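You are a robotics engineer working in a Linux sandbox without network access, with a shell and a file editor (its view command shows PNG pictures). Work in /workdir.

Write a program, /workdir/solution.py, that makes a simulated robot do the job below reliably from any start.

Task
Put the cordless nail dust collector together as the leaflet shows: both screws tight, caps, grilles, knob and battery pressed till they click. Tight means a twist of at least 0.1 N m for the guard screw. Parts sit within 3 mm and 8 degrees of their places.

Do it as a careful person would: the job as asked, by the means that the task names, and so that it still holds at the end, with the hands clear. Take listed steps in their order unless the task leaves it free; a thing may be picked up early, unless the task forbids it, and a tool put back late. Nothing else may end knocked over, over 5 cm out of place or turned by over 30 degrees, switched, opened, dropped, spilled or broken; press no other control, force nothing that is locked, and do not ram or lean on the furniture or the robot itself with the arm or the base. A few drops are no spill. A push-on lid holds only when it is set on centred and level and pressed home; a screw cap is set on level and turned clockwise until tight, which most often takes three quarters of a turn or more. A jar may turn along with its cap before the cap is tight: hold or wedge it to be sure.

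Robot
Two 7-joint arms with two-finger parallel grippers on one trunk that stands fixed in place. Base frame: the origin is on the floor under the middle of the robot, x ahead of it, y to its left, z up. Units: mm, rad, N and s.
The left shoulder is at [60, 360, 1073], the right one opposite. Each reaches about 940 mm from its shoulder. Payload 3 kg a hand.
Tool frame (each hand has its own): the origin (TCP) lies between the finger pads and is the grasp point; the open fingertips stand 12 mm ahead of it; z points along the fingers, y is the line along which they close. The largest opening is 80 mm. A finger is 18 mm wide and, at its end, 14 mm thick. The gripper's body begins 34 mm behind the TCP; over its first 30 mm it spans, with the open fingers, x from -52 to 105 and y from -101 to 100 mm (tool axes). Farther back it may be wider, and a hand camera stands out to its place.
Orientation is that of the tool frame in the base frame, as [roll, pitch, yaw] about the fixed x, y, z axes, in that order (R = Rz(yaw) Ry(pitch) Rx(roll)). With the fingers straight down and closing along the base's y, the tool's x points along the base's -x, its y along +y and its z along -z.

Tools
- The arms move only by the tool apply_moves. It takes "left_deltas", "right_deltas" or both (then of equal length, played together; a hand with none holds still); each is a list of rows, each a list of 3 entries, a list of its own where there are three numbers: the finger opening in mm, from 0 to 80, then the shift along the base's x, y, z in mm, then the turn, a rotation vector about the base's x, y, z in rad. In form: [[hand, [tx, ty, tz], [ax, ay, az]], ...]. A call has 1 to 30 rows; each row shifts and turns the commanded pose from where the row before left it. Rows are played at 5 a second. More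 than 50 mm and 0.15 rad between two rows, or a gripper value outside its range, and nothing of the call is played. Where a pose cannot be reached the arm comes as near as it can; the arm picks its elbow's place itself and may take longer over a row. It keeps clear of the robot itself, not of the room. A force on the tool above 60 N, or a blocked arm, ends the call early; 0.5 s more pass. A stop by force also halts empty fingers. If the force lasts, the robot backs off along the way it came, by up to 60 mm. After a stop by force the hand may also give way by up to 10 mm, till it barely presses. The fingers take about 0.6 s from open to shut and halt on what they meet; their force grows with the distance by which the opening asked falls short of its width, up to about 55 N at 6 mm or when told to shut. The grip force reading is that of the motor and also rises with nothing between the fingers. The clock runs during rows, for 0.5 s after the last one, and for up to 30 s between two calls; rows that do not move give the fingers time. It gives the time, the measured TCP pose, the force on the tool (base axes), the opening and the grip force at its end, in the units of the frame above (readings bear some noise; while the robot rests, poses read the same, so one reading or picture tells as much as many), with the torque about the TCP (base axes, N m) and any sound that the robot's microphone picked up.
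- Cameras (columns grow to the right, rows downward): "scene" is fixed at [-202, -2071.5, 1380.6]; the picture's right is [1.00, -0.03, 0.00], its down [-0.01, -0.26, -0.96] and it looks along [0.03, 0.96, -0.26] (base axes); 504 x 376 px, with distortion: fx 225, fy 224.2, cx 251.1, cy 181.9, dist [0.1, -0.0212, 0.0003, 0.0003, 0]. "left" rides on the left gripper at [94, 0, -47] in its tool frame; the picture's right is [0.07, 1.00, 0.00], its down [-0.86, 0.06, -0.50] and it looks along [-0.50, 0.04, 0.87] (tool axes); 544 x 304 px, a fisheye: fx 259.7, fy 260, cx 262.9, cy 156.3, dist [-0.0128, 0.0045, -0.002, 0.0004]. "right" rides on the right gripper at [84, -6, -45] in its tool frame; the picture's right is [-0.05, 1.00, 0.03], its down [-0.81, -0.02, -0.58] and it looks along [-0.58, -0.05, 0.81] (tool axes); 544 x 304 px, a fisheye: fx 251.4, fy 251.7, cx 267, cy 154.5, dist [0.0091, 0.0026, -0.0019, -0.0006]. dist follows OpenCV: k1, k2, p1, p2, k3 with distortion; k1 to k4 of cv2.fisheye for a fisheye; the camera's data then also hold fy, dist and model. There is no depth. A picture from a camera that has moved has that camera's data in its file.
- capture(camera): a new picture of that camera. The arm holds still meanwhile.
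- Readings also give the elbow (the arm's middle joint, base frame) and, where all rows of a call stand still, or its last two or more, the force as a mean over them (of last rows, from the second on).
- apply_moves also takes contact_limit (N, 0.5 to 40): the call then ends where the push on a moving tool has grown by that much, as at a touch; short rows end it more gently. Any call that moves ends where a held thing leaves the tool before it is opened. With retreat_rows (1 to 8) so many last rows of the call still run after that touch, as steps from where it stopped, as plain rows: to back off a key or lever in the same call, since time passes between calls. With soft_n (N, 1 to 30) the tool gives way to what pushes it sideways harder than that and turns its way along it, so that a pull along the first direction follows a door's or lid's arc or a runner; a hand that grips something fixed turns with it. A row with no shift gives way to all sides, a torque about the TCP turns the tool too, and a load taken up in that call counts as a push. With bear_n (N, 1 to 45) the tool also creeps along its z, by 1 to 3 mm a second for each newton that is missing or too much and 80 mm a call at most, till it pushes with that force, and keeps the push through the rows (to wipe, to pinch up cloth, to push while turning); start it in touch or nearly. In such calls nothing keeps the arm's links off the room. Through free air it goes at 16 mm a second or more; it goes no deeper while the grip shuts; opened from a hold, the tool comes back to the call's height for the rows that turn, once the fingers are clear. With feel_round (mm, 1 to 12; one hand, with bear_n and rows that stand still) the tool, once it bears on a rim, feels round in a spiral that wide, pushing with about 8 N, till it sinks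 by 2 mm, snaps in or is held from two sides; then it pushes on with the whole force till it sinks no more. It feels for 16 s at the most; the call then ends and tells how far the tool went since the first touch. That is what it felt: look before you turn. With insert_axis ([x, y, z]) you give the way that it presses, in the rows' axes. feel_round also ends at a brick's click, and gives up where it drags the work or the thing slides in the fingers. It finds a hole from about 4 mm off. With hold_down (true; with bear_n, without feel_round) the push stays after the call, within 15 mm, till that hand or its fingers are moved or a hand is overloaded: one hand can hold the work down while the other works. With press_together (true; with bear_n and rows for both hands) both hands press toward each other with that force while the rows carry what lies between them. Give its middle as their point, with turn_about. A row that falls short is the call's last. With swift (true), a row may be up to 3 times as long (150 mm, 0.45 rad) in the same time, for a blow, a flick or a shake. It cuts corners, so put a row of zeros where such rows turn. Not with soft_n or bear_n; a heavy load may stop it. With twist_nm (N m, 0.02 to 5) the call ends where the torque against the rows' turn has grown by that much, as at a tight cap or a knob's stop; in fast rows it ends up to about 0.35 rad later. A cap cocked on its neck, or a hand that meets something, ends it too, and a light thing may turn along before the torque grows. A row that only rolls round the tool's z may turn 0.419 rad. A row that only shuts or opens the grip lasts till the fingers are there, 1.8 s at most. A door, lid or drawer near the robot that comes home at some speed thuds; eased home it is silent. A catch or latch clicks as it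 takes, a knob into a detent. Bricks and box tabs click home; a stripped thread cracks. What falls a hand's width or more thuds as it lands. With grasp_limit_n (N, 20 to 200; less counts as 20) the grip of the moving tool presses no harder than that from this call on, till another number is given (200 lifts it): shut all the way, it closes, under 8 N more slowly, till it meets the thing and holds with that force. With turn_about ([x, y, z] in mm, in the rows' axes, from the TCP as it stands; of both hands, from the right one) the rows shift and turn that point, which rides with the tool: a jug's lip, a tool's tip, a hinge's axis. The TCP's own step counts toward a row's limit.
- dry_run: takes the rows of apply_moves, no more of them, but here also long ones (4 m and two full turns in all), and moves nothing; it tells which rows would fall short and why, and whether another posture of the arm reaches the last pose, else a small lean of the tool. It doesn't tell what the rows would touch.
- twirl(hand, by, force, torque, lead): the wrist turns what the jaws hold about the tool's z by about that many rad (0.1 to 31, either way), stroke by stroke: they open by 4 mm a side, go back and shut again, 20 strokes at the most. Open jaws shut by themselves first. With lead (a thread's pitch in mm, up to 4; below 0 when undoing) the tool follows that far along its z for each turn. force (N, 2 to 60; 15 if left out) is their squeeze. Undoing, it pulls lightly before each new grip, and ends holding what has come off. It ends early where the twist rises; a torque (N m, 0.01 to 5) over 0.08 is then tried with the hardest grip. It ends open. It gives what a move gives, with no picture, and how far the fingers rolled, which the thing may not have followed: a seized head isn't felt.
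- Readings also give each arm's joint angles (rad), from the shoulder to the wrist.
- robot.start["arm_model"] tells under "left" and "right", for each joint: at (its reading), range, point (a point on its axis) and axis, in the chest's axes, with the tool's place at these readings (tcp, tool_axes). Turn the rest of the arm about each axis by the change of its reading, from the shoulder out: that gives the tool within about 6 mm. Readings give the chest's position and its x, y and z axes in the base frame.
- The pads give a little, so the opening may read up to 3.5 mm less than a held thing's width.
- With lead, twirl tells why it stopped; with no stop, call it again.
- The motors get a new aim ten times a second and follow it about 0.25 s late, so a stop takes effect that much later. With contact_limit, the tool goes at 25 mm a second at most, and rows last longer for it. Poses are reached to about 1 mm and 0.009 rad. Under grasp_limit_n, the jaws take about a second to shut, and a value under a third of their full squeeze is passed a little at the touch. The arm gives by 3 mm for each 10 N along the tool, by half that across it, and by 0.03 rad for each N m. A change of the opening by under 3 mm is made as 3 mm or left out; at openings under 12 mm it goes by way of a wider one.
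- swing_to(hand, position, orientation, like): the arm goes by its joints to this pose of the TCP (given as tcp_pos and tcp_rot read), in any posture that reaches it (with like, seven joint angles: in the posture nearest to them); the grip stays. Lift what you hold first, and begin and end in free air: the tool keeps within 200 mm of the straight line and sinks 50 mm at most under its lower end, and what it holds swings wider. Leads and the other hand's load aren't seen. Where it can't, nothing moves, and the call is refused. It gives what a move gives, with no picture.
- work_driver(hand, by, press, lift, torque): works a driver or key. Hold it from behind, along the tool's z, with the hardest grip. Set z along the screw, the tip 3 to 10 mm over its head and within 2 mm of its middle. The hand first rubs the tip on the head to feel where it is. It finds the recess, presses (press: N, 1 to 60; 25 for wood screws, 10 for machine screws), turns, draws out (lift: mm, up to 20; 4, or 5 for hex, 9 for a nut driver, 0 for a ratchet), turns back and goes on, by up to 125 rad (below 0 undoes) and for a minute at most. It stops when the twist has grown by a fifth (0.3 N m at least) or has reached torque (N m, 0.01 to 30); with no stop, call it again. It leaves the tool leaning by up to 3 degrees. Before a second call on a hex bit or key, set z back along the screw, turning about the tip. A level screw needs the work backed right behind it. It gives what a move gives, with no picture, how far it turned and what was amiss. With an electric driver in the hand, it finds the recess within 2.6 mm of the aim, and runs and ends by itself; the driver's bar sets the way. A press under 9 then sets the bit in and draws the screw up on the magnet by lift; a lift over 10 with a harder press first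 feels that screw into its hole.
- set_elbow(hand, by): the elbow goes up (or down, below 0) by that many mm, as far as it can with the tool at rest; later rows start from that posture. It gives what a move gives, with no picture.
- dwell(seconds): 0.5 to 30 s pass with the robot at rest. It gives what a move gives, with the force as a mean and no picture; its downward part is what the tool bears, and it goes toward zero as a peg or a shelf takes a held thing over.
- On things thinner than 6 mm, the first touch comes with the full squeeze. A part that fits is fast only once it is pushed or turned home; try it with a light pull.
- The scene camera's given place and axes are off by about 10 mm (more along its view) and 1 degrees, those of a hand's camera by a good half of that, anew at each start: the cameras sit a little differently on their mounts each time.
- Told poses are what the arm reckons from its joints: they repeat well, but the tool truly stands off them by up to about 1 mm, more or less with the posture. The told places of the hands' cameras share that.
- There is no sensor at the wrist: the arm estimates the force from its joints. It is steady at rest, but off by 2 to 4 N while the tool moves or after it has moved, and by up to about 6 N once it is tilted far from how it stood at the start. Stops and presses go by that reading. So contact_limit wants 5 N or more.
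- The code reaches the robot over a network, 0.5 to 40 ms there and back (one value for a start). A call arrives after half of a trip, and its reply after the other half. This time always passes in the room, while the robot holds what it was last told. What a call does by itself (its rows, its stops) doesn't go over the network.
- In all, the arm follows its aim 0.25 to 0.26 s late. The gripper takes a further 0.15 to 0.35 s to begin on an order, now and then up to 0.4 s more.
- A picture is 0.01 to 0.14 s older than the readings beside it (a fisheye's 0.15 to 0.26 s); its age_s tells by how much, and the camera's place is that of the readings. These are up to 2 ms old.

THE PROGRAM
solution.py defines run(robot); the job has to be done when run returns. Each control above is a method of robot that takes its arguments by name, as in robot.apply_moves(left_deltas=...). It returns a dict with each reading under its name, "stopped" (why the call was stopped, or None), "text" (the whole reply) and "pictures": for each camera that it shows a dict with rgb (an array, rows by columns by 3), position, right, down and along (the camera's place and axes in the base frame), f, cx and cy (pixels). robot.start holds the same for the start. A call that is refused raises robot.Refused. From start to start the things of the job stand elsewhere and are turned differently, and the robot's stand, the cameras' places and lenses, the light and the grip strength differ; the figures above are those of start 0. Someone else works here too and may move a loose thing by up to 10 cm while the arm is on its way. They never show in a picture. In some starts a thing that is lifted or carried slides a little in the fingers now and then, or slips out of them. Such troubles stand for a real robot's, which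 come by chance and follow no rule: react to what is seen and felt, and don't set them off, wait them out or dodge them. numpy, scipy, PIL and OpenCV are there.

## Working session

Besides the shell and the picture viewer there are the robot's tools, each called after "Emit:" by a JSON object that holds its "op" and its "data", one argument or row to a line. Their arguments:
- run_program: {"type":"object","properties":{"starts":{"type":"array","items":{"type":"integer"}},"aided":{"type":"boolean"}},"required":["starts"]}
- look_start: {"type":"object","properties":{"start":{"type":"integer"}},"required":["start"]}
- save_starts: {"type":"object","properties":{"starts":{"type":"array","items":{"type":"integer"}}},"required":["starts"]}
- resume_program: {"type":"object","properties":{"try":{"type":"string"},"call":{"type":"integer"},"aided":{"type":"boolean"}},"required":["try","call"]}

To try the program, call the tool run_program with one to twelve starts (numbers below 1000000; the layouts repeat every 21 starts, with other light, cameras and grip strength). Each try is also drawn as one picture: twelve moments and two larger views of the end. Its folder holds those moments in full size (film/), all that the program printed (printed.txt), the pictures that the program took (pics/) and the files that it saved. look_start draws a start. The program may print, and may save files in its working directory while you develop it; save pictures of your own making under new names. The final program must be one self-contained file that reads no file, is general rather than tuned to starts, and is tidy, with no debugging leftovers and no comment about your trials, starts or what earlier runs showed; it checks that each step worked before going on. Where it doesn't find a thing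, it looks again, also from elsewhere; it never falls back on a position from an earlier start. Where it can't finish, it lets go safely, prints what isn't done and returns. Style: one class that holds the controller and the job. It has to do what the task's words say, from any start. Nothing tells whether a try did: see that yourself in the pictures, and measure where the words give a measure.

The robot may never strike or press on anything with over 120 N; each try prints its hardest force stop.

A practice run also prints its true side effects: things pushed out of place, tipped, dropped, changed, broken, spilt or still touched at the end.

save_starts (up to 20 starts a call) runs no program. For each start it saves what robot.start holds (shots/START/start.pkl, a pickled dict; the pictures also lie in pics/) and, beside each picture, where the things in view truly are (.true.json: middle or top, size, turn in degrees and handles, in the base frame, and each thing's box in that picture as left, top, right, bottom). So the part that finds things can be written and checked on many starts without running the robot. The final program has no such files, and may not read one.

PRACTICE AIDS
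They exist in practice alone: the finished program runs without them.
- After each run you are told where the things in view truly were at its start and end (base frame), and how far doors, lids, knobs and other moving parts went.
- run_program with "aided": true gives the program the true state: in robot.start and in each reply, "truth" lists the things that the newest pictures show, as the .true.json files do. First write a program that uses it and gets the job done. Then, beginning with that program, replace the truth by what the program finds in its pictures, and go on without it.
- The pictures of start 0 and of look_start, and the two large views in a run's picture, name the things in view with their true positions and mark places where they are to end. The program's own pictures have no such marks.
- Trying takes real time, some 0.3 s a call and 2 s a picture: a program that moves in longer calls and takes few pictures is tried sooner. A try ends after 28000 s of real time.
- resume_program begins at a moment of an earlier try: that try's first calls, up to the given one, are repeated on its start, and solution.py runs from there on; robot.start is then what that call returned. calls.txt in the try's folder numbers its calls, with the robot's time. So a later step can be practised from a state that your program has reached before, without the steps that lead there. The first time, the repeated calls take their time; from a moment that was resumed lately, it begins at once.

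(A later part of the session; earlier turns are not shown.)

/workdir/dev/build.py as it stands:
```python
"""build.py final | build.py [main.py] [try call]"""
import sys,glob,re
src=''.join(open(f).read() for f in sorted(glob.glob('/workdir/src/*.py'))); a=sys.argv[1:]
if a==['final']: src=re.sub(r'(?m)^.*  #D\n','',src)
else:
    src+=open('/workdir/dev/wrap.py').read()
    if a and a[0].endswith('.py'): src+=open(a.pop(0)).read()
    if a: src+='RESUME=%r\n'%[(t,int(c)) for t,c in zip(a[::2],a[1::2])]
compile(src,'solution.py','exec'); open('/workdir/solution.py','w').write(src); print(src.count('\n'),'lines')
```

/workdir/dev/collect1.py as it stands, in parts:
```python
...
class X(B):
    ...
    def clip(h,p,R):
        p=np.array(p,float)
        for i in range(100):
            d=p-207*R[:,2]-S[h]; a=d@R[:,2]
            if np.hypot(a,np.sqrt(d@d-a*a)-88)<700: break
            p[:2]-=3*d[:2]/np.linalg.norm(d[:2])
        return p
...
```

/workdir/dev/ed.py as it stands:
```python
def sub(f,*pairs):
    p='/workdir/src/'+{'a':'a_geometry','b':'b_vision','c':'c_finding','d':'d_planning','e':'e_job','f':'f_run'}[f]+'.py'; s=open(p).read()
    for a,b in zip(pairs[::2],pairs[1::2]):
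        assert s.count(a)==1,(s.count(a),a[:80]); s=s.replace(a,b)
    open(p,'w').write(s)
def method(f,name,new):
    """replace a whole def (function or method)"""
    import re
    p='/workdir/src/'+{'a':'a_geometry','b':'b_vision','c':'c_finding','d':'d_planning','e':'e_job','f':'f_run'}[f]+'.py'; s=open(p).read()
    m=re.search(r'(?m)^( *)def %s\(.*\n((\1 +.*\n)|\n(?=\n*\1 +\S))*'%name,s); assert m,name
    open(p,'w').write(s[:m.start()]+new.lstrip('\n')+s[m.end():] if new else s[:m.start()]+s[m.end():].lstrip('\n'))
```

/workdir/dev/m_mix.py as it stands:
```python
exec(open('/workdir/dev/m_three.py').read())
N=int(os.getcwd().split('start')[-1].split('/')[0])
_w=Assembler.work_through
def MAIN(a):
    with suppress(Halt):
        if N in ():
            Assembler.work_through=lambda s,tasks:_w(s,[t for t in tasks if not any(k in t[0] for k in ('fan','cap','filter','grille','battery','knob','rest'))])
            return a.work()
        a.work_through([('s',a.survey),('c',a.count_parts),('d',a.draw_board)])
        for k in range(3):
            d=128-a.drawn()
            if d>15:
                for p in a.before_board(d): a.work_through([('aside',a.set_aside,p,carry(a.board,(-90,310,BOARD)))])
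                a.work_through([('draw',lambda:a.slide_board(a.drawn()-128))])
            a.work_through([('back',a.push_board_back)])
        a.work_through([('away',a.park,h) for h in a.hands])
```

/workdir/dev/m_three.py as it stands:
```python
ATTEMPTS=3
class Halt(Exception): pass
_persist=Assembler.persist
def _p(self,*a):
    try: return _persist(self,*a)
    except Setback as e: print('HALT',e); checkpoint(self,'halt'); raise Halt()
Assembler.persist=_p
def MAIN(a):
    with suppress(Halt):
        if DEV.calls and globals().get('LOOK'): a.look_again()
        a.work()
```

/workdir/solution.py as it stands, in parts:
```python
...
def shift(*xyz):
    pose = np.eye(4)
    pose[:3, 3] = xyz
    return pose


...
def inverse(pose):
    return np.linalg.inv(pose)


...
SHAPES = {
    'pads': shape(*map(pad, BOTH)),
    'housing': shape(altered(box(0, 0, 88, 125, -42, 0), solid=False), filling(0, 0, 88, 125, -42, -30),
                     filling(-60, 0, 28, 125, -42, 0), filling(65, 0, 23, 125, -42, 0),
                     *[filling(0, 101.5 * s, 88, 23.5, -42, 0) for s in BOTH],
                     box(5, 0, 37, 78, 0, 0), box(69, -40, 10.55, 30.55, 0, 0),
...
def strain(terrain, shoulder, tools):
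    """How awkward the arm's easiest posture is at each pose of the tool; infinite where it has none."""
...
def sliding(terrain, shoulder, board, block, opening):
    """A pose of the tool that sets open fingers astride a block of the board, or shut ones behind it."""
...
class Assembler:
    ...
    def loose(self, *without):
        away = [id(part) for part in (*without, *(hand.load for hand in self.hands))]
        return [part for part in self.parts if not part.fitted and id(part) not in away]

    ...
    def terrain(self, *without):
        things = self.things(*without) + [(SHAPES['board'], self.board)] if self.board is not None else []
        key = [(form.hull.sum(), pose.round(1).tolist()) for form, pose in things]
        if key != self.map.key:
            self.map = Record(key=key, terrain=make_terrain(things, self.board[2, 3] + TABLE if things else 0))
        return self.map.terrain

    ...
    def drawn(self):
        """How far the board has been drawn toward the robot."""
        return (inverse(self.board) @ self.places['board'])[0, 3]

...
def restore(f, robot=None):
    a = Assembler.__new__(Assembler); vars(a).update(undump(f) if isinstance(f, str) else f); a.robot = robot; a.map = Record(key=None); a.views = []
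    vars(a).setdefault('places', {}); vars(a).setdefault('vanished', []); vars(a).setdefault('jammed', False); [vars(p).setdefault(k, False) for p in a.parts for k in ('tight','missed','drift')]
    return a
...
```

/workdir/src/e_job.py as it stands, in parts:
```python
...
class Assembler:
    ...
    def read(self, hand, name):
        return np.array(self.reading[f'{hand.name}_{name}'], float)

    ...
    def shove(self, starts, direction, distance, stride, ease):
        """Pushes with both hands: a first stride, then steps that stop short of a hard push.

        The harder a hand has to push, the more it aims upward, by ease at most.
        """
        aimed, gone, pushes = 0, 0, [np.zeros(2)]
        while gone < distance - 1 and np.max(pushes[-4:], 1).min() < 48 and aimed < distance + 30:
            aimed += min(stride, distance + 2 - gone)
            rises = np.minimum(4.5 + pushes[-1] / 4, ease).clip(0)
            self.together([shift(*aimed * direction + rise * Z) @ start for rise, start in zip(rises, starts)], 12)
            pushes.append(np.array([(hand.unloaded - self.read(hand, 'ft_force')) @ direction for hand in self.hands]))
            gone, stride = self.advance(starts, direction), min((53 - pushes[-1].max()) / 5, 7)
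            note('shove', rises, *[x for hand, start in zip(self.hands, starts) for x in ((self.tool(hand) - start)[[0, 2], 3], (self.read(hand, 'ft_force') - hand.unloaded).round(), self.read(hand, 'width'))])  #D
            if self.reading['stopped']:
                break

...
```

```bash
cd /workdir && grep -E "shove|slid|SETB|passed its|draw" runs/066_start52/log.txt | cut -c1-170 | tail -n +17; for s in 83 28 49; do echo == $s; grep -E "shove|slid|SETB|passed its|draw" runs/066_start$s/log.txt | cut -c1-170 | tail -7; done
```

```text
#87 shove [ 9.6 10.2] [9.5 1.1] [-12.  -2. -10.] 28.1 [8.5 0.5] [-15.   1. -17.] 23.9
#88 shove [7.5 8.2] [16.4  0.5] [-13.   0.  -9.] 28.1 [13.7  0. ] [-22.   1. -10.] 24.2
#89 shove [ 7.7 10. ] [23.1  0.7] [-14.  -1.  -9.] 28.1 [22.1  0.1] [-15.  -0. -16.] 24.2
#90 shove [7.9 8.3] [29.3  0.6] [-10.   1.  -8.] 28.1 [27.5  0.2] [-19.   2. -10.] 24.2
#91 shove [7.1 9.1] [36.9  0.7] [-14.   1.  -4.] 28.1 [34.9  0. ] [-16.  -1. -12.] 24.2
#92 shove [8.1 8.6] [42.9  0.6] [-14.   1.  -6.] 28.1 [41.   0.2] [-20.  -1.  -9.] 24.2
#93 shove [8.  9.4] [50.7  0.7] [-13.   1.  -7.] 28.1 [48.2 -0.2] [-22.  -0.  -6.] 24.2
#94 shove [ 7.8 10. ] [56.2  0.8] [-14.  -2.  -3.] 28.1 [55.1  0.1] [-18.  -0. -11.] 24.2
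  95 l n1 t223/403 [560.7 155.8 751.4] F [-0. -0.  2.] M-0.54 w28.1/35 |stopped in row 1 (left hand): the force on the tool passed its limit at 60 N (the readings are fro
#95 shove [8.  9.1] [60.3  0.6] [-0. -1.  2.] 28.1 [60.  0.] [0. 0. 0.] 24.2
#104 slid 60.17 [ 0.5 -0.4  0.   0.   0.  -0.1]
#104 SETBACK the board does not slide
#142 shove [4.5 4.5] [ 0.2 -0.3] [ -4.  -4. -11.] 28.1 [-0.   0.1] [-5. -3. -3.] 23.9
#143 shove [5.5 5.8] [ 0.2 -0.3] [-22.   0.  -7.] 28.1 [-0.   0.1] [-24.  -2.  -4.] 23.9
#144 shove [10.  10.6] [10.5  0.8] [ -7.   2. -21.] 28.1 [8.2 0.7] [-16.   0. -13.] 23.9
#145 shove [6.2 8.6] [13.2  0. ] [-21.   3.  -8.] 28.1 [11.  -0.1] [-26.  -1.  -8.] 24.2
#146 shove [ 9.7 11. ] [22.8  0.3] [ -7.   0. -19.] 28.1 [21.2  0.3] [ -9.  -1. -17.] 24.2
#147 shove [6.1 6.8] [22.9 -0.2] [-26.   2.  -8.] 28.1 [21.2 -0.1] [-37.  -4.  -2.] 24.2
#148 shove [11. 12.] [32.6  1.6] [ -9.  -0. -16.] 28.1 [31.3  1.4] [-15.  -1. -18.] 23.9
#149 shove [6.7 8.2] [38.1  0. ] [-15.   3. -12.] 28.1 [35.9  0.1] [-26.  -1.  -5.] 23.9
#150 shove [ 8.3 11.1] [44.7 -0.1] [-12.  -1. -14.] 28.1 [44.5  0.2] [-12.  -3. -16.] 23.9
#151 shove [7.4 7.4] [51.  -0.1] [-13.   2. -16.] 28.1 [49.4  0.1] [-26.  -2.  -5.] 23.9
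#152 shove [ 7.8 11. ] [57.9  0. ] [-12.   2. -14.] 28.1 [55.4  0.1] [-16.   1. -17.] 23.9
#153 shove [7.4 8.5] [63.2 -0.1] [-14.  -0. -12.] 28.1 [61.9  0.3] [-21.  -1. -10.] 24.2
#154 shove [8.  9.7] [70.  0.] [-12.   2. -15.] 28.1 [68.  0.] [-20.  -3. -13.] 23.9
#163 slid 69.05 [ 0.3 -0.3 -0.   0.   0.  -0.3]
== 83
#151 shove [6.4 8.1] [97.6  0.9] [ -8.   0. -10.] 27.9 [95.5  0.4] [-10.  -1. -13.] 23.9
#152 shove [6.4 6.9] [104.2   0.9] [ -6.  -1. -10.] 27.9 [101.7   0.4] [-16.  -2.  -9.] 23.9
#153 shove [6.  8.4] [111.1   1. ] [-9.  0. -8.] 27.9 [109.    0.5] [-12.  -2. -13.] 23.9
#154 shove [6.8 7.5] [118.5   1.1] [ -8.  -0. -10.] 27.9 [116.3   0.5] [-12.  -3. -11.] 23.9
#155 shove [6.6 7.6] [125.5   1. ] [-6. -2. -6.] 27.9 [123.4   0.6] [-14.  -2.  -9.] 23.9
#156 shove [6.  7.9] [130.8   1.2] [-9.  1. -8.] 27.9 [127.4   0.6] [-16.  -0.  -6.] 23.9
#165 slid 129.42 [ 0.5  0.2  0.   0.   0.  -0.3]
== 28
#114 shove [8.5 9.1] [92.5  1. ] [-15.  -1. -14.] 28.0 [91.5  0.1] [-14.   2. -12.] 24.0
#115 shove [8.2 8. ] [99.3  1. ] [-17.  -0. -11.] 28.0 [98.1  0.2] [-16.   1. -10.] 24.0
#116 shove [8.8 8.5] [106.5   1. ] [-12.  -2. -13.] 28.0 [106.   0.] [-17.   0. -11.] 24.0
#117 shove [7.5 8.8] [112.6   0.9] [-17.  -0.  -6.] 28.0 [112.1   0. ] [-18.  -0. -10.] 24.0
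#118 shove [8.7 9.1] [119.8   1.1] [-18.  -0. -12.] 28.0 [119.5   0.1] [-18.   1. -11.] 24.0
#119 shove [9. 9.] [127.3   1.1] [-14.  -1. -14.] 28.0 [126.6  -0.1] [-18.   1. -12.] 24.0
#128 slid 126.97 [ 0.1 -0.5  0.   0.   0.  -0.1]
== 49
#113 shove [6.6 8.1] [97.1  1.4] [ -5.  -0. -11.] 28.1 [97.3  0.5] [-13.  -3. -15.] 23.9
#114 shove [5.7 7.7] [104.    1.4] [-8. -1. -9.] 27.9 [104.    0.5] [-14.  -2. -13.] 23.9
#115 shove [6.4 8. ] [111.3   1.7] [-8. -2. -8.] 28.1 [111.1   0.3] [-10.  -1. -16.] 23.9
#116 shove [6.6 7.1] [117.9   1.6] [-8. -1. -8.] 27.9 [118.1   0.6] [-12.  -2. -13.] 23.9
#117 shove [6.6 7.4] [124.8   1.6] [-8. -2. -7.] 28.1 [125.3   0.7] [-10.   0. -14.] 23.9
#118 shove [6.6 6.9] [128.8   1.5] [-10.   0.  -9.] 28.1 [128.9   0.5] [-14.  -2. -10.] 23.9
#127 slid 128.82 [0.9 0.5 0.  0.  0.  0.1]
```

```bash
cd /workdir && cat > /tmp/e5.py <<'EOF'
exec(open('/workdir/dev/ed.py').read())
sub('e','rises = np.minimum(4.5 + pushes[-1] / 4, ease).clip(0)','rises = np.clip(5.5 + np.mean(pushes[-2:], 0) / 4, 0, ease)',
 'min((53 - pushes[-1].max()) / 5, 7)','min((55 - pushes[-1].max()) / 7, 6)')
EOF
python3 /tmp/e5.py && python3 dev/build.py dev/m_mix.py
```

```text
2186 lines
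```

Emit:
{"op": "run_program", "data": {
  "starts": [52,28,62,88],
  "aided": true
}}

```text
start 52: the program ran to its end; ended at 252 s after 120 calls; force stops 0; side effects: none; picture: runs/067_start52/film.png
truly, at the start (base frame, mm): fan guard middle [864.0, 234.0, 748.0], turned -2.0 degrees; fan wheel middle [589.0, 34.0, 745.0], turned -23.0 degrees; filter cartridge middle [838.0, -265.0, 745.0], turned -94.0 degrees; fan wheel middle [567.0, 305.0, 745.0], turned 55.0 degrees; filter cartridge middle [689.0, -484.0, 745.0], turned -94.0 degrees; wrist rest middle [691.0, 294.0, 753.0], turned 52.0 degrees; hub cap middle [617.0, 124.0, 741.0], turned 72.0 degrees; filter grille middle [871.0, -483.0, 741.0], turned 105.0 degrees; hub cap middle [767.0, 87.0, 741.0], turned -16.0 degrees; guard screw middle [601.0, -121.0, 740.0], turned -59.0 degrees; filter grille middle [581.0, -184.0, 741.0], turned -81.0 degrees; speed knob middle [740.0, -288.0, 744.0], turned 114.0 degrees; battery pack middle [691.0, -383.0, 746.0], turned 0.0 degrees; dust collector housing middle [744.0, -89.0, 762.0], turned -88.0 degrees; dust collector board middle [739.0, -89.0, 738.0], turned -88.0 degrees; cross screwdriver middle [633.0, -382.0, 751.0], turned -88.0 degrees
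truly, at the end (base frame, mm): fan guard middle [863.0, 237.0, 748.0], turned -2.0 degrees; fan wheel middle [589.0, 35.0, 745.0], turned -23.0 degrees; filter cartridge middle [841.0, -261.0, 745.0], turned -93.0 degrees; fan wheel middle [567.0, 307.0, 745.0], turned 55.0 degrees; filter cartridge middle [698.0, -483.0, 745.0], turned -93.0 degrees; wrist rest middle [694.0, 292.0, 751.0], turned 51.0 degrees; hub cap middle [616.0, 126.0, 741.0], turned 72.0 degrees; filter grille middle [878.0, -478.0, 741.0], turned 106.0 degrees; hub cap middle [766.0, 90.0, 741.0], turned -16.0 degrees; guard screw middle [601.0, -122.0, 740.0], turned -98.0 degrees; filter grille middle [583.0, -184.0, 741.0], turned -80.0 degrees; speed knob middle [743.0, -285.0, 744.0], turned 115.0 degrees; battery pack middle [696.0, -381.0, 746.0], turned 1.0 degrees; dust collector housing middle [743.0, -86.0, 762.0], turned -88.0 degrees; dust collector board middle [738.0, -86.0, 738.0], turned -88.0 degrees; cross screwdriver middle [635.0, -381.0, 751.0], turned -87.0 degrees
sim 252 real 545 cpu 83 calls 120 rss 329

start 28: the program ran to its end; ended at 430 s after 184 calls; force stops 1, the hardest at 60 N; side effects: none; picture: runs/067_start28/film.png
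truly, at the start (base frame, mm): fan guard middle [829.0, 283.0, 742.0], turned 128.0 degrees; fan wheel middle [688.0, 317.0, 739.0], turned -173.0 degrees; filter cartridge middle [838.0, -253.0, 740.0], turned -109.0 degrees; fan wheel middle [707.0, 224.0, 739.0], turned 7.0 degrees; filter cartridge middle [812.0, -385.0, 740.0], turned -34.0 degrees; wrist rest middle [552.0, 250.0, 741.0], turned 102.0 degrees; hub cap middle [599.0, -27.0, 735.0], turned -106.0 degrees; guard screw middle [587.0, -90.0, 734.0], turned 50.0 degrees; filter grille middle [813.0, -481.0, 735.0], turned -85.0 degrees; hub cap middle [702.0, 88.0, 735.0], turned 120.0 degrees; filter grille middle [692.0, -457.0, 735.0], turned -8.0 degrees; speed knob middle [641.0, -392.0, 738.0], turned 106.0 degrees; battery pack middle [584.0, -210.0, 740.0], turned -180.0 degrees; cross screwdriver middle [602.0, -369.0, 745.0], turned -90.0 degrees; dust collector housing middle [723.0, -80.0, 756.0], turned -90.0 degrees; dust collector board middle [718.0, -80.0, 732.0], turned -90.0 degrees
truly, at the end (base frame, mm): fan guard middle [827.0, 286.0, 742.0], turned 129.0 degrees; fan wheel middle [686.0, 319.0, 739.0], turned -173.0 degrees; filter cartridge middle [841.0, -249.0, 740.0], turned -108.0 degrees; fan wheel middle [706.0, 226.0, 739.0], turned 7.0 degrees; filter cartridge middle [818.0, -381.0, 740.0], turned -34.0 degrees; wrist rest middle [786.0, 138.0, 745.0], turned -15.0 degrees; hub cap middle [599.0, -26.0, 735.0], turned -105.0 degrees; guard screw middle [587.0, -89.0, 734.0], turned 51.0 degrees; filter grille middle [820.0, -477.0, 735.0], turned -84.0 degrees; hub cap middle [702.0, 90.0, 735.0], turned 120.0 degrees; guard screw middle [848.0, -124.0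, 734.0], turned 134.0 degrees; filter grille middle [699.0, -455.0, 735.0], turned -7.0 degrees; speed knob middle [647.0, -391.0, 738.0], turned 108.0 degrees; battery pack middle [586.0, -210.0, 740.0], turned -179.0 degrees; dust collector housing middle [723.0, -77.0, 756.0], turned -89.0 degrees; dust collector board middle [718.0, -77.0, 732.0], turned -89.0 degrees
sim 430 real 766 cpu 145 calls 184 rss 326

start 62: the program ran to its end; ended at 397 s after 173 calls; force stops 0; side effects: none; picture: runs/067_start62/film.png
truly, at the start (base frame, mm): fan guard middle [846.0, 268.0, 749.0], turned -95.0 degrees; fan wheel middle [722.0, 360.0, 746.0], turned 143.0 degrees; filter cartridge middle [861.0, -244.0, 747.0], turned -84.0 degrees; fan wheel middle [672.0, 190.0, 746.0], turned 52.0 degrees; filter cartridge middle [847.0, -347.0, 747.0], turned 42.0 degrees; wrist rest middle [609.0, 49.0, 754.0], turned 86.0 degrees; hub cap middle [560.0, 42.0, 730.0], turned -137.0 degrees; filter grille middle [832.0, -479.0, 743.0], turned 142.0 degrees; hub cap middle [532.0, 247.0, 730.0], turned 78.0 degrees; guard screw middle [550.0, -44.0, 729.0], turned -96.0 degrees; filter grille middle [727.0, -453.0, 743.0], turned 162.0 degrees; speed knob middle [876.0, -121.0, 745.0], turned -24.0 degrees; battery pack middle [736.0, -344.0, 747.0], turned -78.0 degrees; dust collector housing middle [746.0, -53.0, 764.0], turned -87.0 degrees; dust collector board middle [741.0, -53.0, 739.0], turned -87.0 degrees; cross screwdriver middle [642.0, -349.0, 752.0], turned -87.0 degrees
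truly, at the end (base frame, mm): fan guard middle [848.0, 269.0, 749.0], turned -95.0 degrees; fan wheel middle [722.0, 360.0, 746.0], turned 144.0 degrees; filter cartridge middle [866.0, -243.0, 747.0], turned -83.0 degrees; fan wheel middle [674.0, 190.0, 746.0], turned 52.0 degrees; filter cartridge middle [853.0, -345.0, 747.0], turned 43.0 degrees; wrist rest middle [611.0, 49.0, 754.0], turned 87.0 degrees; hub cap middle [691.0, -386.0, 742.0], turned -71.0 degrees; filter grille middle [840.0, -477.0, 743.0], turned 142.0 degrees; hub cap middle [631.0, -480.0, 742.0], turned 143.0 degrees; guard screw middle [782.0, 339.0, 741.0], turned 114.0 degrees; filter grille middle [735.0, -453.0, 743.0], turned 162.0 degrees; speed knob middle [880.0, -119.0, 745.0], turned -24.0 degrees; battery pack middle [742.0, -344.0, 747.0], turned -77.0 degrees; dust collector housing middle [749.0, -53.0, 764.0], turned -86.0 degrees; dust collector board middle [744.0, -53.0, 739.0], turned -86.0 degrees; cross screwdriver middle [648.0, -350.0, 752.0], turned -86.0 degrees
sim 397 real 714 cpu 116 calls 173 rss 320

start 88: the program ran to its end; ended at 275 s after 130 calls; force stops 0; side effects: none; picture: runs/067_start88/film.png
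truly, at the start (base frame, mm): fan guard middle [859.0, 193.0, 751.0], turned -69.0 degrees; fan wheel middle [659.0, 290.0, 748.0], turned 146.0 degrees; filter cartridge middle [841.0, -332.0, 749.0], turned 27.0 degrees; fan wheel middle [577.0, 27.0, 748.0], turned -9.0 degrees; filter cartridge middle [821.0, -425.0, 749.0], turned 81.0 degrees; wrist rest middle [583.0, 198.0, 756.0], turned 80.0 degrees; hub cap middle [575.0, -86.0, 744.0], turned -113.0 degrees; guard screw middle [676.0, -452.0, 744.0], turned -76.0 degrees; filter grille middle [839.0, -522.0, 745.0], turned 163.0 degrees; hub cap middle [728.0, 240.0, 744.0], turned 120.0 degrees; guard screw middle [673.0, -415.0, 744.0], turned -62.0 degrees; filter grille middle [647.0, -557.0, 745.0], turned 18.0 degrees; speed knob middle [882.0, -39.0, 747.0], turned 137.0 degrees; battery pack middle [726.0, -435.0, 749.0], turned -102.0 degrees; dust collector housing middle [733.0, -132.0, 766.0], turned -92.0 degrees; dust collector board middle [728.0, -132.0, 741.0], turned -92.0 degrees
truly, at the end (base frame, mm): fan guard middle [863.0, 192.0, 751.0], turned -70.0 degrees; fan wheel middle [664.0, 289.0, 748.0], turned 146.0 degrees; filter cartridge middle [843.0, -332.0, 749.0], turned 27.0 degrees; fan wheel middle [580.0, 27.0, 748.0], turned -9.0 degrees; filter cartridge middle [823.0, -425.0, 749.0], turned 81.0 degrees; wrist rest middle [747.0, 91.0, 756.0], turned 28.0 degrees; hub cap middle [577.0, -86.0, 744.0], turned -113.0 degrees; guard screw middle [678.0, -452.0, 744.0], turned -35.0 degrees; filter grille middle [841.0, -523.0, 745.0], turned 163.0 degrees; hub cap middle [732.0, 239.0, 744.0], turned 119.0 degrees; guard screw middle [674.0, -416.0, 744.0], turned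 -103.0 degrees; filter grille middle [649.0, -558.0, 745.0], turned 18.0 degrees; speed knob middle [885.0, -41.0, 747.0], turned 137.0 degrees; battery pack middle [728.0, -436.0, 749.0], turned -102.0 degrees; dust collector housing middle [735.0, -133.0, 766.0], turned -92.0 degrees; dust collector board middle [730.0, -133.0, 741.0], turned -92.0 degrees
sim 275 real 567 cpu 87 calls 130 rss 323
```

```bash
cd /workdir && grep -E "shove|slid|SETB|passed its|draw" runs/067_start28/log.txt | cut -c1-260 | tail -n 42; for s in 52 62 88; do echo == $s; grep -E "shove|slid|SETB|passed its|draw" runs/067_start$s/log.txt | cut -c1-170 | tail -5; done
```

```text
#69 shove [0. 0.] [-67.3   1.4] [13.  2. -4.] 0.0 [-65.1   2.4] [20. -2. -4.] 0.0
#70 shove [0. 0.] [-67.4   1.4] [24.  0. -8.] 0.0 [-65.3   2.5] [34. -1. -8.] 0.0
#71 shove [0. 0.] [-73.8   2.2] [18.  1. -5.] 0.0 [-75.2   2.5] [15. -1. -2.] 0.0
#72 shove [0. 0.] [-73.9   2.3] [28.  1. -6.] 0.0 [-75.2   2.5] [25. -1. -4.] 0.0
#73 shove [0. 0.] [-82.9   2. ] [15.  2. -2.] 0.0 [-80.5   2.9] [24. -0. -2.] 0.0
#80 slid 74.74 [1.5 0.3 0.  0.  0.  0.3]
#80 ===== draw
#86 shove [0. 0.] [-46.7   0.6] [21.  0. -7.] 0.0 [-46.9   0.2] [23.  2. -9.] 0.0
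#87 shove [0. 0.] [-50.4   0.8] [23.  2. -4.] 0.0 [-54.8   0.3] [14.  0. -5.] 0.0
#88 shove [0. 0.] [-51.8   0.9] [31.  0. -5.] 0.0 [-55.5   0.5] [21.  0. -7.] 0.0
#89 shove [0. 0.] [-63.   1.] [11. -0. -2.] 0.0 [-59.7   0.9] [20. -0. -3.] 0.0
#96 slid 54.35 [1.7 0.3 0.  0.  0.  0.4]
#104 shove [5.5 5.5] [0.3 0.1] [ -4.   0. -10.] 28.0 [-0.5 -0.1] [-9. -2. -8.] 24.0
#105 shove [6.  6.6] [0.3 0.1] [-18.   1.  -8.] 28.0 [-0.4 -0.1] [-22.  -2.  -6.] 24.0
#106 shove [8.3 9.4] [ 7.5 -0. ] [-10.  -0. -18.] 28.0 [ 6.5 -0.2] [-14.   0. -16.] 24.0
#107 shove [8.9 9.9] [14.5  0.4] [ -7.  -1. -17.] 28.0 [13.3  0. ] [-12.   0. -19.] 24.0
#108 shove [7.6 8.7] [18.4  0.4] [-16.   1.  -8.] 28.0 [19.1 -0.1] [-14.  -2. -16.] 24.0
#109 shove [8.4 8.8] [25.2  0.3] [-13.   1. -14.] 28.0 [24.5  0.2] [-13.  -0. -15.] 24.0
#110 shove [9.1 8.9] [32.   0.2] [ -9.   1. -20.] 28.0 [30.7  0.2] [-14.   1. -15.] 24.0
#111 shove [8.2 8.9] [36.6  0.4] [-13.   2. -15.] 28.0 [35.2  0. ] [-18.  -0. -14.] 24.0
#112 shove [8.2 9.6] [42.6  0.3] [-10.   0. -14.] 28.0 [42.1  0.3] [-13.  -1. -14.] 24.0
  113 l n1 t273/503 [531.2 170.7 745.6] F [-1.  0. -2.] M0.12 w28.0/51 |stopped in row 1 (right hand): the force on the tool passed its limit at 60 N (the readings are from after the stop); the commanded pose is now the measured one
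#113 shove [8.4 9.4] [45.8  0.4] [-2.  2. -0.] 28.0 [45.4  0.3] [-2. -0. -1.] 24.0
#122 slid 45.57 [-0.1  0.4  0.   0.   0.  -0. ]
#122 SETBACK the board does not slide
#160 shove [5.5 5.5] [ 0.4 -0.1] [ -4.  -2. -12.] 28.0 [0.2 0.4] [-6. -1. -9.] 24.0
#161 shove [6.  6.2] [ 0.5 -0.1] [-20.  -1.  -5.] 28.0 [0.3 0.5] [-22.  -2.  -6.] 24.0
#162 shove [8.4 8.9] [ 6.7 -0.1] [-14.  -1. -11.] 28.0 [6.5 0.6] [-15.  -1. -20.] 24.0
#163 shove [ 9.7 10.1] [12.8  0.1] [-13.  -3. -14.] 28.0 [14.5  0.9] [-11.  -1. -20.] 24.0
#164 shove [8.9 8.8] [18.9  0.1] [-13.   0. -15.] 28.0 [18.   0.7] [-20.  -0. -14.] 24.0
#165 shove [8.8 9.4] [24. -0.] [-13.  -2. -10.] 28.0 [24.6  0.9] [-13.   0. -13.] 24.0
#166 shove [8.7 9.7] [29.7  0.4] [-15.  -0. -10.] 28.0 [30.4  0.7] [-16.  -1. -16.] 24.0
#167 shove [9.  9.1] [36.4  0.4] [ -9.  -0. -14.] 28.0 [35.8  0.8] [-18.  -1. -18.] 24.0
#168 shove [8.5 9.7] [41.9  0.2] [-15.   2.  -9.] 28.0 [41.8  1. ] [-12.   0. -16.] 24.0
#169 shove [8.4 9.3] [46.6  0.5] [-14.  -1. -11.] 28.0 [47.   0.9] [-15.   1. -12.] 24.0
#170 shove [9. 9.] [52.4  0.7] [-14.   0. -11.] 28.0 [53.2  1. ] [-20.  -2.  -8.] 24.0
#171 shove [8.9 9.9] [56.8  0.5] [-16.  -2.  -7.] 28.0 [59.1  1. ] [-10.  -2. -11.] 23.8
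#172 shove [9.2 9.3] [64.5  0.5] [-10.  -0. -14.] 28.0 [64.9  1. ] [-14.  -1.  -9.] 24.0
#173 shove [8.7 8.6] [69.1  0.7] [-12.  -4. -10.] 28.0 [71.7  1.2] [-13.   0. -14.] 24.0
#174 shove [8.2 8.9] [75.3  0.7] [-17.   1.  -9.] 28.0 [76.4  1.1] [-11.  -1. -11.] 24.0
#175 shove [9.2 8.6] [80.7  0.8] [-10.  -1. -11.] 28.0 [81.6  1.4] [-14.  -1. -14.] 24.0
#184 slid 81.15 [-0.3  0.1 -0.   0.   0.   0.2]
== 52
#108 shove [ 8.1 10.7] [108.3   1.5] [ -9.  -1. -13.] 28.1 [108.4   1. ] [-12.  -1. -22.] 23.9
#109 shove [ 8.4 10.3] [114.1   1.4] [-12.  -0. -16.] 28.1 [114.8   1.1] [-11.  -1. -19.] 23.9
#110 shove [8.1 8.4] [119.1   1.3] [-16.  -1. -14.] 28.1 [119.9   0.9] [-14.  -1. -18.] 23.9
#111 shove [9.  8.6] [124.7   1.3] [-11.  -2. -16.] 28.1 [125.3   0.9] [-18.   0. -15.] 23.9
#120 slid 125.12 [0.2 0.8 0.  0.  0.  0.1]
== 62
#161 shove [5.7 6.2] [111.4   2. ] [ -1.  -4. -12.] 27.9 [111.    1.7] [  1.   4. -13.] 24.0
#162 shove [6.  5.4] [117.5   2. ] [  0.  -2. -12.] 27.9 [116.6   1.6] [ -5.   1. -11.] 24.0
#163 shove [5.7 5.9] [123.1   1.6] [  1.  -5. -10.] 27.9 [122.1   1.2] [ -5.   1. -13.] 24.0
#164 shove [5.5 6.7] [127.7   1.4] [ -2.  -2. -12.] 27.9 [127.1   1.2] [  2.   2. -13.] 24.0
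#173 slid 127.64 [ 1.2 -0.5  0.   0.   0.  -0.1]
== 88
#118 shove [6.1 6.5] [110.4   1.1] [ -5.   2. -12.] 28.0 [109.7   0.9] [ -6.   0. -16.] 24.0
#119 shove [6.5 6.6] [116.8   1.1] [ -3.   2. -12.] 28.0 [116.6   0.9] [ -5.  -0. -16.] 24.0
#120 shove [6.5 6.8] [122.8   1.4] [ -4.   1. -12.] 28.0 [122.5   1.3] [ -4.  -1. -16.] 24.0
#121 shove [6.4 6.6] [127.1   1.6] [ -4.   1. -15.] 28.0 [126.4   1.1] [ -7.  -0. -14.] 24.0
#130 slid 126.83 [ 0.4 -0.4  0.   0.   0.  -0.1]
```

```bash
cd /workdir && python3 dev/build.py final && cp solution.py dev/final_068.py && grep -nE "note\(|#D|truth|open\(|pickle|DEV|checkpoint" solution.py; python3 -m pyflakes solution.py 2>&1 | head; awk 'length>135' solution.py | wc -l; grep -n "def advance" -B8 -A56 solution.py; python3 -c "
import ast,re
s=open('solution.py').read(); t=ast.parse(s)
names=[n.name for n in ast.walk(t) if isinstance(n,(ast.FunctionDef,ast.ClassDef))]
print([n for n in names if len(re.findall(r'\b'+n+r'\b',s))<2])"; du -sh runs; df -h /workdir | tail -1; free -m
```

```text
2068 lines
python3.13: No module named pyflakes
10
1918-        self.board = motion @ self.board
1919-        return motion
1920-
1921-    def together(self, goals, stride):
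1922-        """Takes both hands straight to their goals in the same time."""
1923-        count = int(max(length((goal - hand.aim)[:3, 3]) for hand, goal in zip(self.hands, goals)) / stride) + 1
1924-        self.play(*[(hand, self.rows(hand, between(hand.aim, goal, count))) for hand, goal in zip(self.hands, goals)])
1925-
1926:    def advance(self, starts, direction):
1927-        return np.mean([(self.tool(hand) - start)[:3, 3] @ direction for hand, start in zip(self.hands, starts)])
1928-
1929-    def shove(self, starts, direction, distance, stride, ease):
1930-        """Pushes with both hands: a first stride, then steps that stop short of a hard push.
1931-
1932-        The harder a hand has to push, the more it aims upward, by ease at most.
1933-        """
1934-        aimed, gone, pushes = 0, 0, [np.zeros(2)]
1935-        while gone < distance - 1 and np.max(pushes[-4:], 1).min() < 48 and aimed < distance + 30:
1936-            aimed += min(stride, distance + 2 - gone)
1937-            rises = np.clip(5.5 + np.mean(pushes[-2:], 0) / 4, 0, ease)
1938-            self.together([shift(*aimed * direction + rise * Z) @ start for rise, start in zip(rises, starts)], 12)
1939-            pushes.append(np.array([(hand.unloaded - self.read(hand, 'ft_force')) @ direction for hand in self.hands]))
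1940-            gone, stride = self.advance(starts, direction), min((55 - pushes[-1].max()) / 7, 6)
1941-            if self.reading['stopped']:
1942-                break
1943-
1944-    def slide_board(self, distance):
1945-        """Slides the board away from the robot, or toward it, by its two blocks.
1946-
1947-        It is drawn with shut fingers, briskly at first, which takes along whatever teeters on its back edge.
1948-        An arm that pushes outward bears down and jams it, so for that way the blocks are gripped and eased up.
1949-        """
1950-        blocks, direction = SHAPES['blocks'].solids[::-1], np.sign(distance) * self.board[:3, 0]
1951-        opening, slack, stride, ease = (44, 0, 3, 12) if distance > 0 else (0, 7, 55, 0)
1952-        tools = np.array([self.clear_for(lambda other: sliding(self.terrain(other), hand.shoulder, self.board, block, opening),
1953-                                         [carry(self.board, block.hull.mean(0))]).choice for hand, block in zip(self.hands, blocks)])
1954-        for hand, tool in zip(self.hands, tools):
1955-            hand.opening = opening
1956-            self.travel(hand, shift(0, 0, 40) @ tool, alone=hand is self.hands[0])
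1957-            if self.lower(hand, 40) > 3:
1958-                raise Setback('the fingers met something')
1959-        gripping = self.hands if opening else []
1960-        with suppress(Setback):
1961-            for hand in gripping:
1962-                self.set_fingers(hand, 0, grasp_limit_n=200)
1963-            self.shove(tools, direction, abs(distance) + slack, stride, ease)
1964-        gone = max(self.advance(tools, direction) - slack, 0)
1965-        reckoned = self.housing = self.follow_board(shift(*direction * gone)) @ self.housing
1966-        self.together(shift(*direction * (gone + slack / 2)) @ tools, 6)
1967-        for hand in gripping:
1968-            self.set_fingers(hand, opening)
1969-        self.together([shift(0, 0, 50) @ hand.aim for hand in self.hands], 15)
1970-        self.find_housing_again([self.look_from(self.hands[1], self.housing @ shift(-100, y, 160) @ DOWN) for y in (-70, 20)])
1971-        self.follow_board(self.housing @ inverse(reckoned))
1972-        if abs(gone + (self.housing - reckoned)[:3, 3] @ direction - abs(distance)) > 12:
1973-            raise Setback('the board does not slide')
1974-
1975-    def push_board_back(self):
1976-        if abs(self.drawn()) > 12:
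1977-            self.slide_board(self.drawn())
1978-
1979-    def pick_costs(self, part, terrain, shoulders):
1980-        return (picks(part.kind, terrain, shoulders, part.pose)[0] + [grip.cost for grip in GRIPS[part.kind.name]]).min(1)
1981-
1982-    def before_board(self, distance):
['__init__']
15G	runs
/dev/vda        252G   17G   65G  21% /
               total        used        free      shared  buff/cache   available
Mem:            3984         404        3496          13         378        3580
Swap:              0           0           0
```

```bash
cd /workdir && head -30 dev/off.py | cut -c1-200; cat > dev/t60.py <<'EOF'
exec(open('/workdir/dev/off.py').read())
import glob
for d in sorted(glob.glob('runs/060_start*')):
    ck=sorted(glob.glob(d+'/ck*.pk'))
    for c in ck[::-1]:
        a=restore(c)
        if 'push the board back' not in a.done: break
    out=[]
    for hand,block in zip(a.hands,SHAPES['blocks'].solids[::-1]):
        p=sliding(a.terrain(),hand.shoulder,a.board,block,44)
        far=shift(*a.board[:3,0]*a.drawn())@p.choice
        out+= [round(p.cost,1),(inverse(a.board)@p.choice)[:2,3].round(), strain(a.terrain(),hand.shoulder,far[None]).round(1)]
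    print(d[-2:],round(a.drawn()),len(a.loose()),*out)
EOF
python3 dev/t60.py; cmp solution.py dev/final_068.py
```

```text
"""offline helpers"""
import glob,sys
exec(''.join(open(f).read() for f in sorted(glob.glob('/workdir/src/*.py')))+open('/workdir/dev/wrap.py').read())
np.set_printoptions(precision=2,suppress=True,linewidth=170)
def rundir(n,r='*'): return sorted(glob.glob('/workdir/runs/%s_start%s'%(r,n)))[-1]
def view(d,call):
    v,s=undump('%s/v%04d.pk'%(d if '/' in d else '/workdir/runs/'+d,call)); return unpack(v),restore(s)
def surveyed(n):
    d=os.path.dirname(sorted(glob.glob('/workdir/runs/*_start%d/close.pk'%n))[-1]); V,s=undump(d+'/survey.pk'); return d,[unpack(v) for v in V],restore(s)
def truths(views):
    T=[]
    for v in views[::-1]:
        for t in v.truth:
            if not any(u['name']==t['name'] and length(np.subtract(u['centre'],t['centre']))<9 for u in T): T.append(t)
    return T
def show(im,f=os.environ.get('OUT','/workdir/v/a.png')): cv2.imwrite(f,np.clip(im,0,255).astype(np.uint8)[:,:,::-1])
def tile(ims,cols):
    ims=ims or [np.zeros((1,170,3),np.uint8)]
    h=max(i.shape[0] for i in ims); w=max(i.shape[1] for i in ims); M=np.zeros((h*((len(ims)+cols-1)//cols),w*cols,3),np.uint8)
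    for k,i in enumerate(ims): M[k//cols*h:k//cols*h+i.shape[0],k%cols*w:k%cols*w+i.shape[1]]=i
    return M
def overlay(v,form,pose,size=260,half=None,text='',screens=(),dots=True):
    u=project(v,carry(pose,form.hull)); c=(u.min(0)+u.max(0))/2; half=half or min(272,(u.max(0)-u.min(0)).max()/2*1.25+4); k=size/2/half
    A=np.array([[-k,0,size/2+k*c[0]],[0,-k,size/2+k*c[1]]]); im=cv2.warpAffine((255*(v.image/255)**.75).astype(np.uint8),A,(size,size),flags=cv2.INTER_CUBIC)
    if dots:
      for m in match_edges([v],form,pose,2,screens):
        for a,o,w in zip(project(v,carry(pose,m.place)),m.offset,m.weight): cv2.circle(im,tuple(np.round((A@np.r_[a,1])*8).astype(int).tolist()),8,(0,255,0) if abs(o)<.8 and w>.1 else (255,0,0),-1,cv2
    cv2.putText(im,text,(2,12),0,.42,(255,255,0),1); return im
def survey_of(d):
    """survey views (calibrated) and the state after the survey"""
80 70 1 1.2 [-110.  250.] [0.] 1.2 [ -45. -229.] [0.]
83 119 1 1.3 [-110.  250.] [0.] 1.2 [ -45. -229.] [0.]
84 0 2 1.2 [-110.  250.] [0.] 1.2 [ -45. -229.] [0.]
85 90 1 1.3 [-110.  250.] [0.] 1.2 [ -45. -229.] [0.]
86 87 1 1.2 [-110.  250.] [0.] 1.2 [ -45. -229.] [0.]
87 89 1 1.2 [-110.  250.] [0.] 1.2 [ -45. -229.] [0.]
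88 90 1 1.2 [-110.  250.] [0.] 1.2 [ -45. -229.] [0.]
89 91 1 1.2 [-110.  250.] [0.] 1.2 [ -45. -229.] [0.]
```

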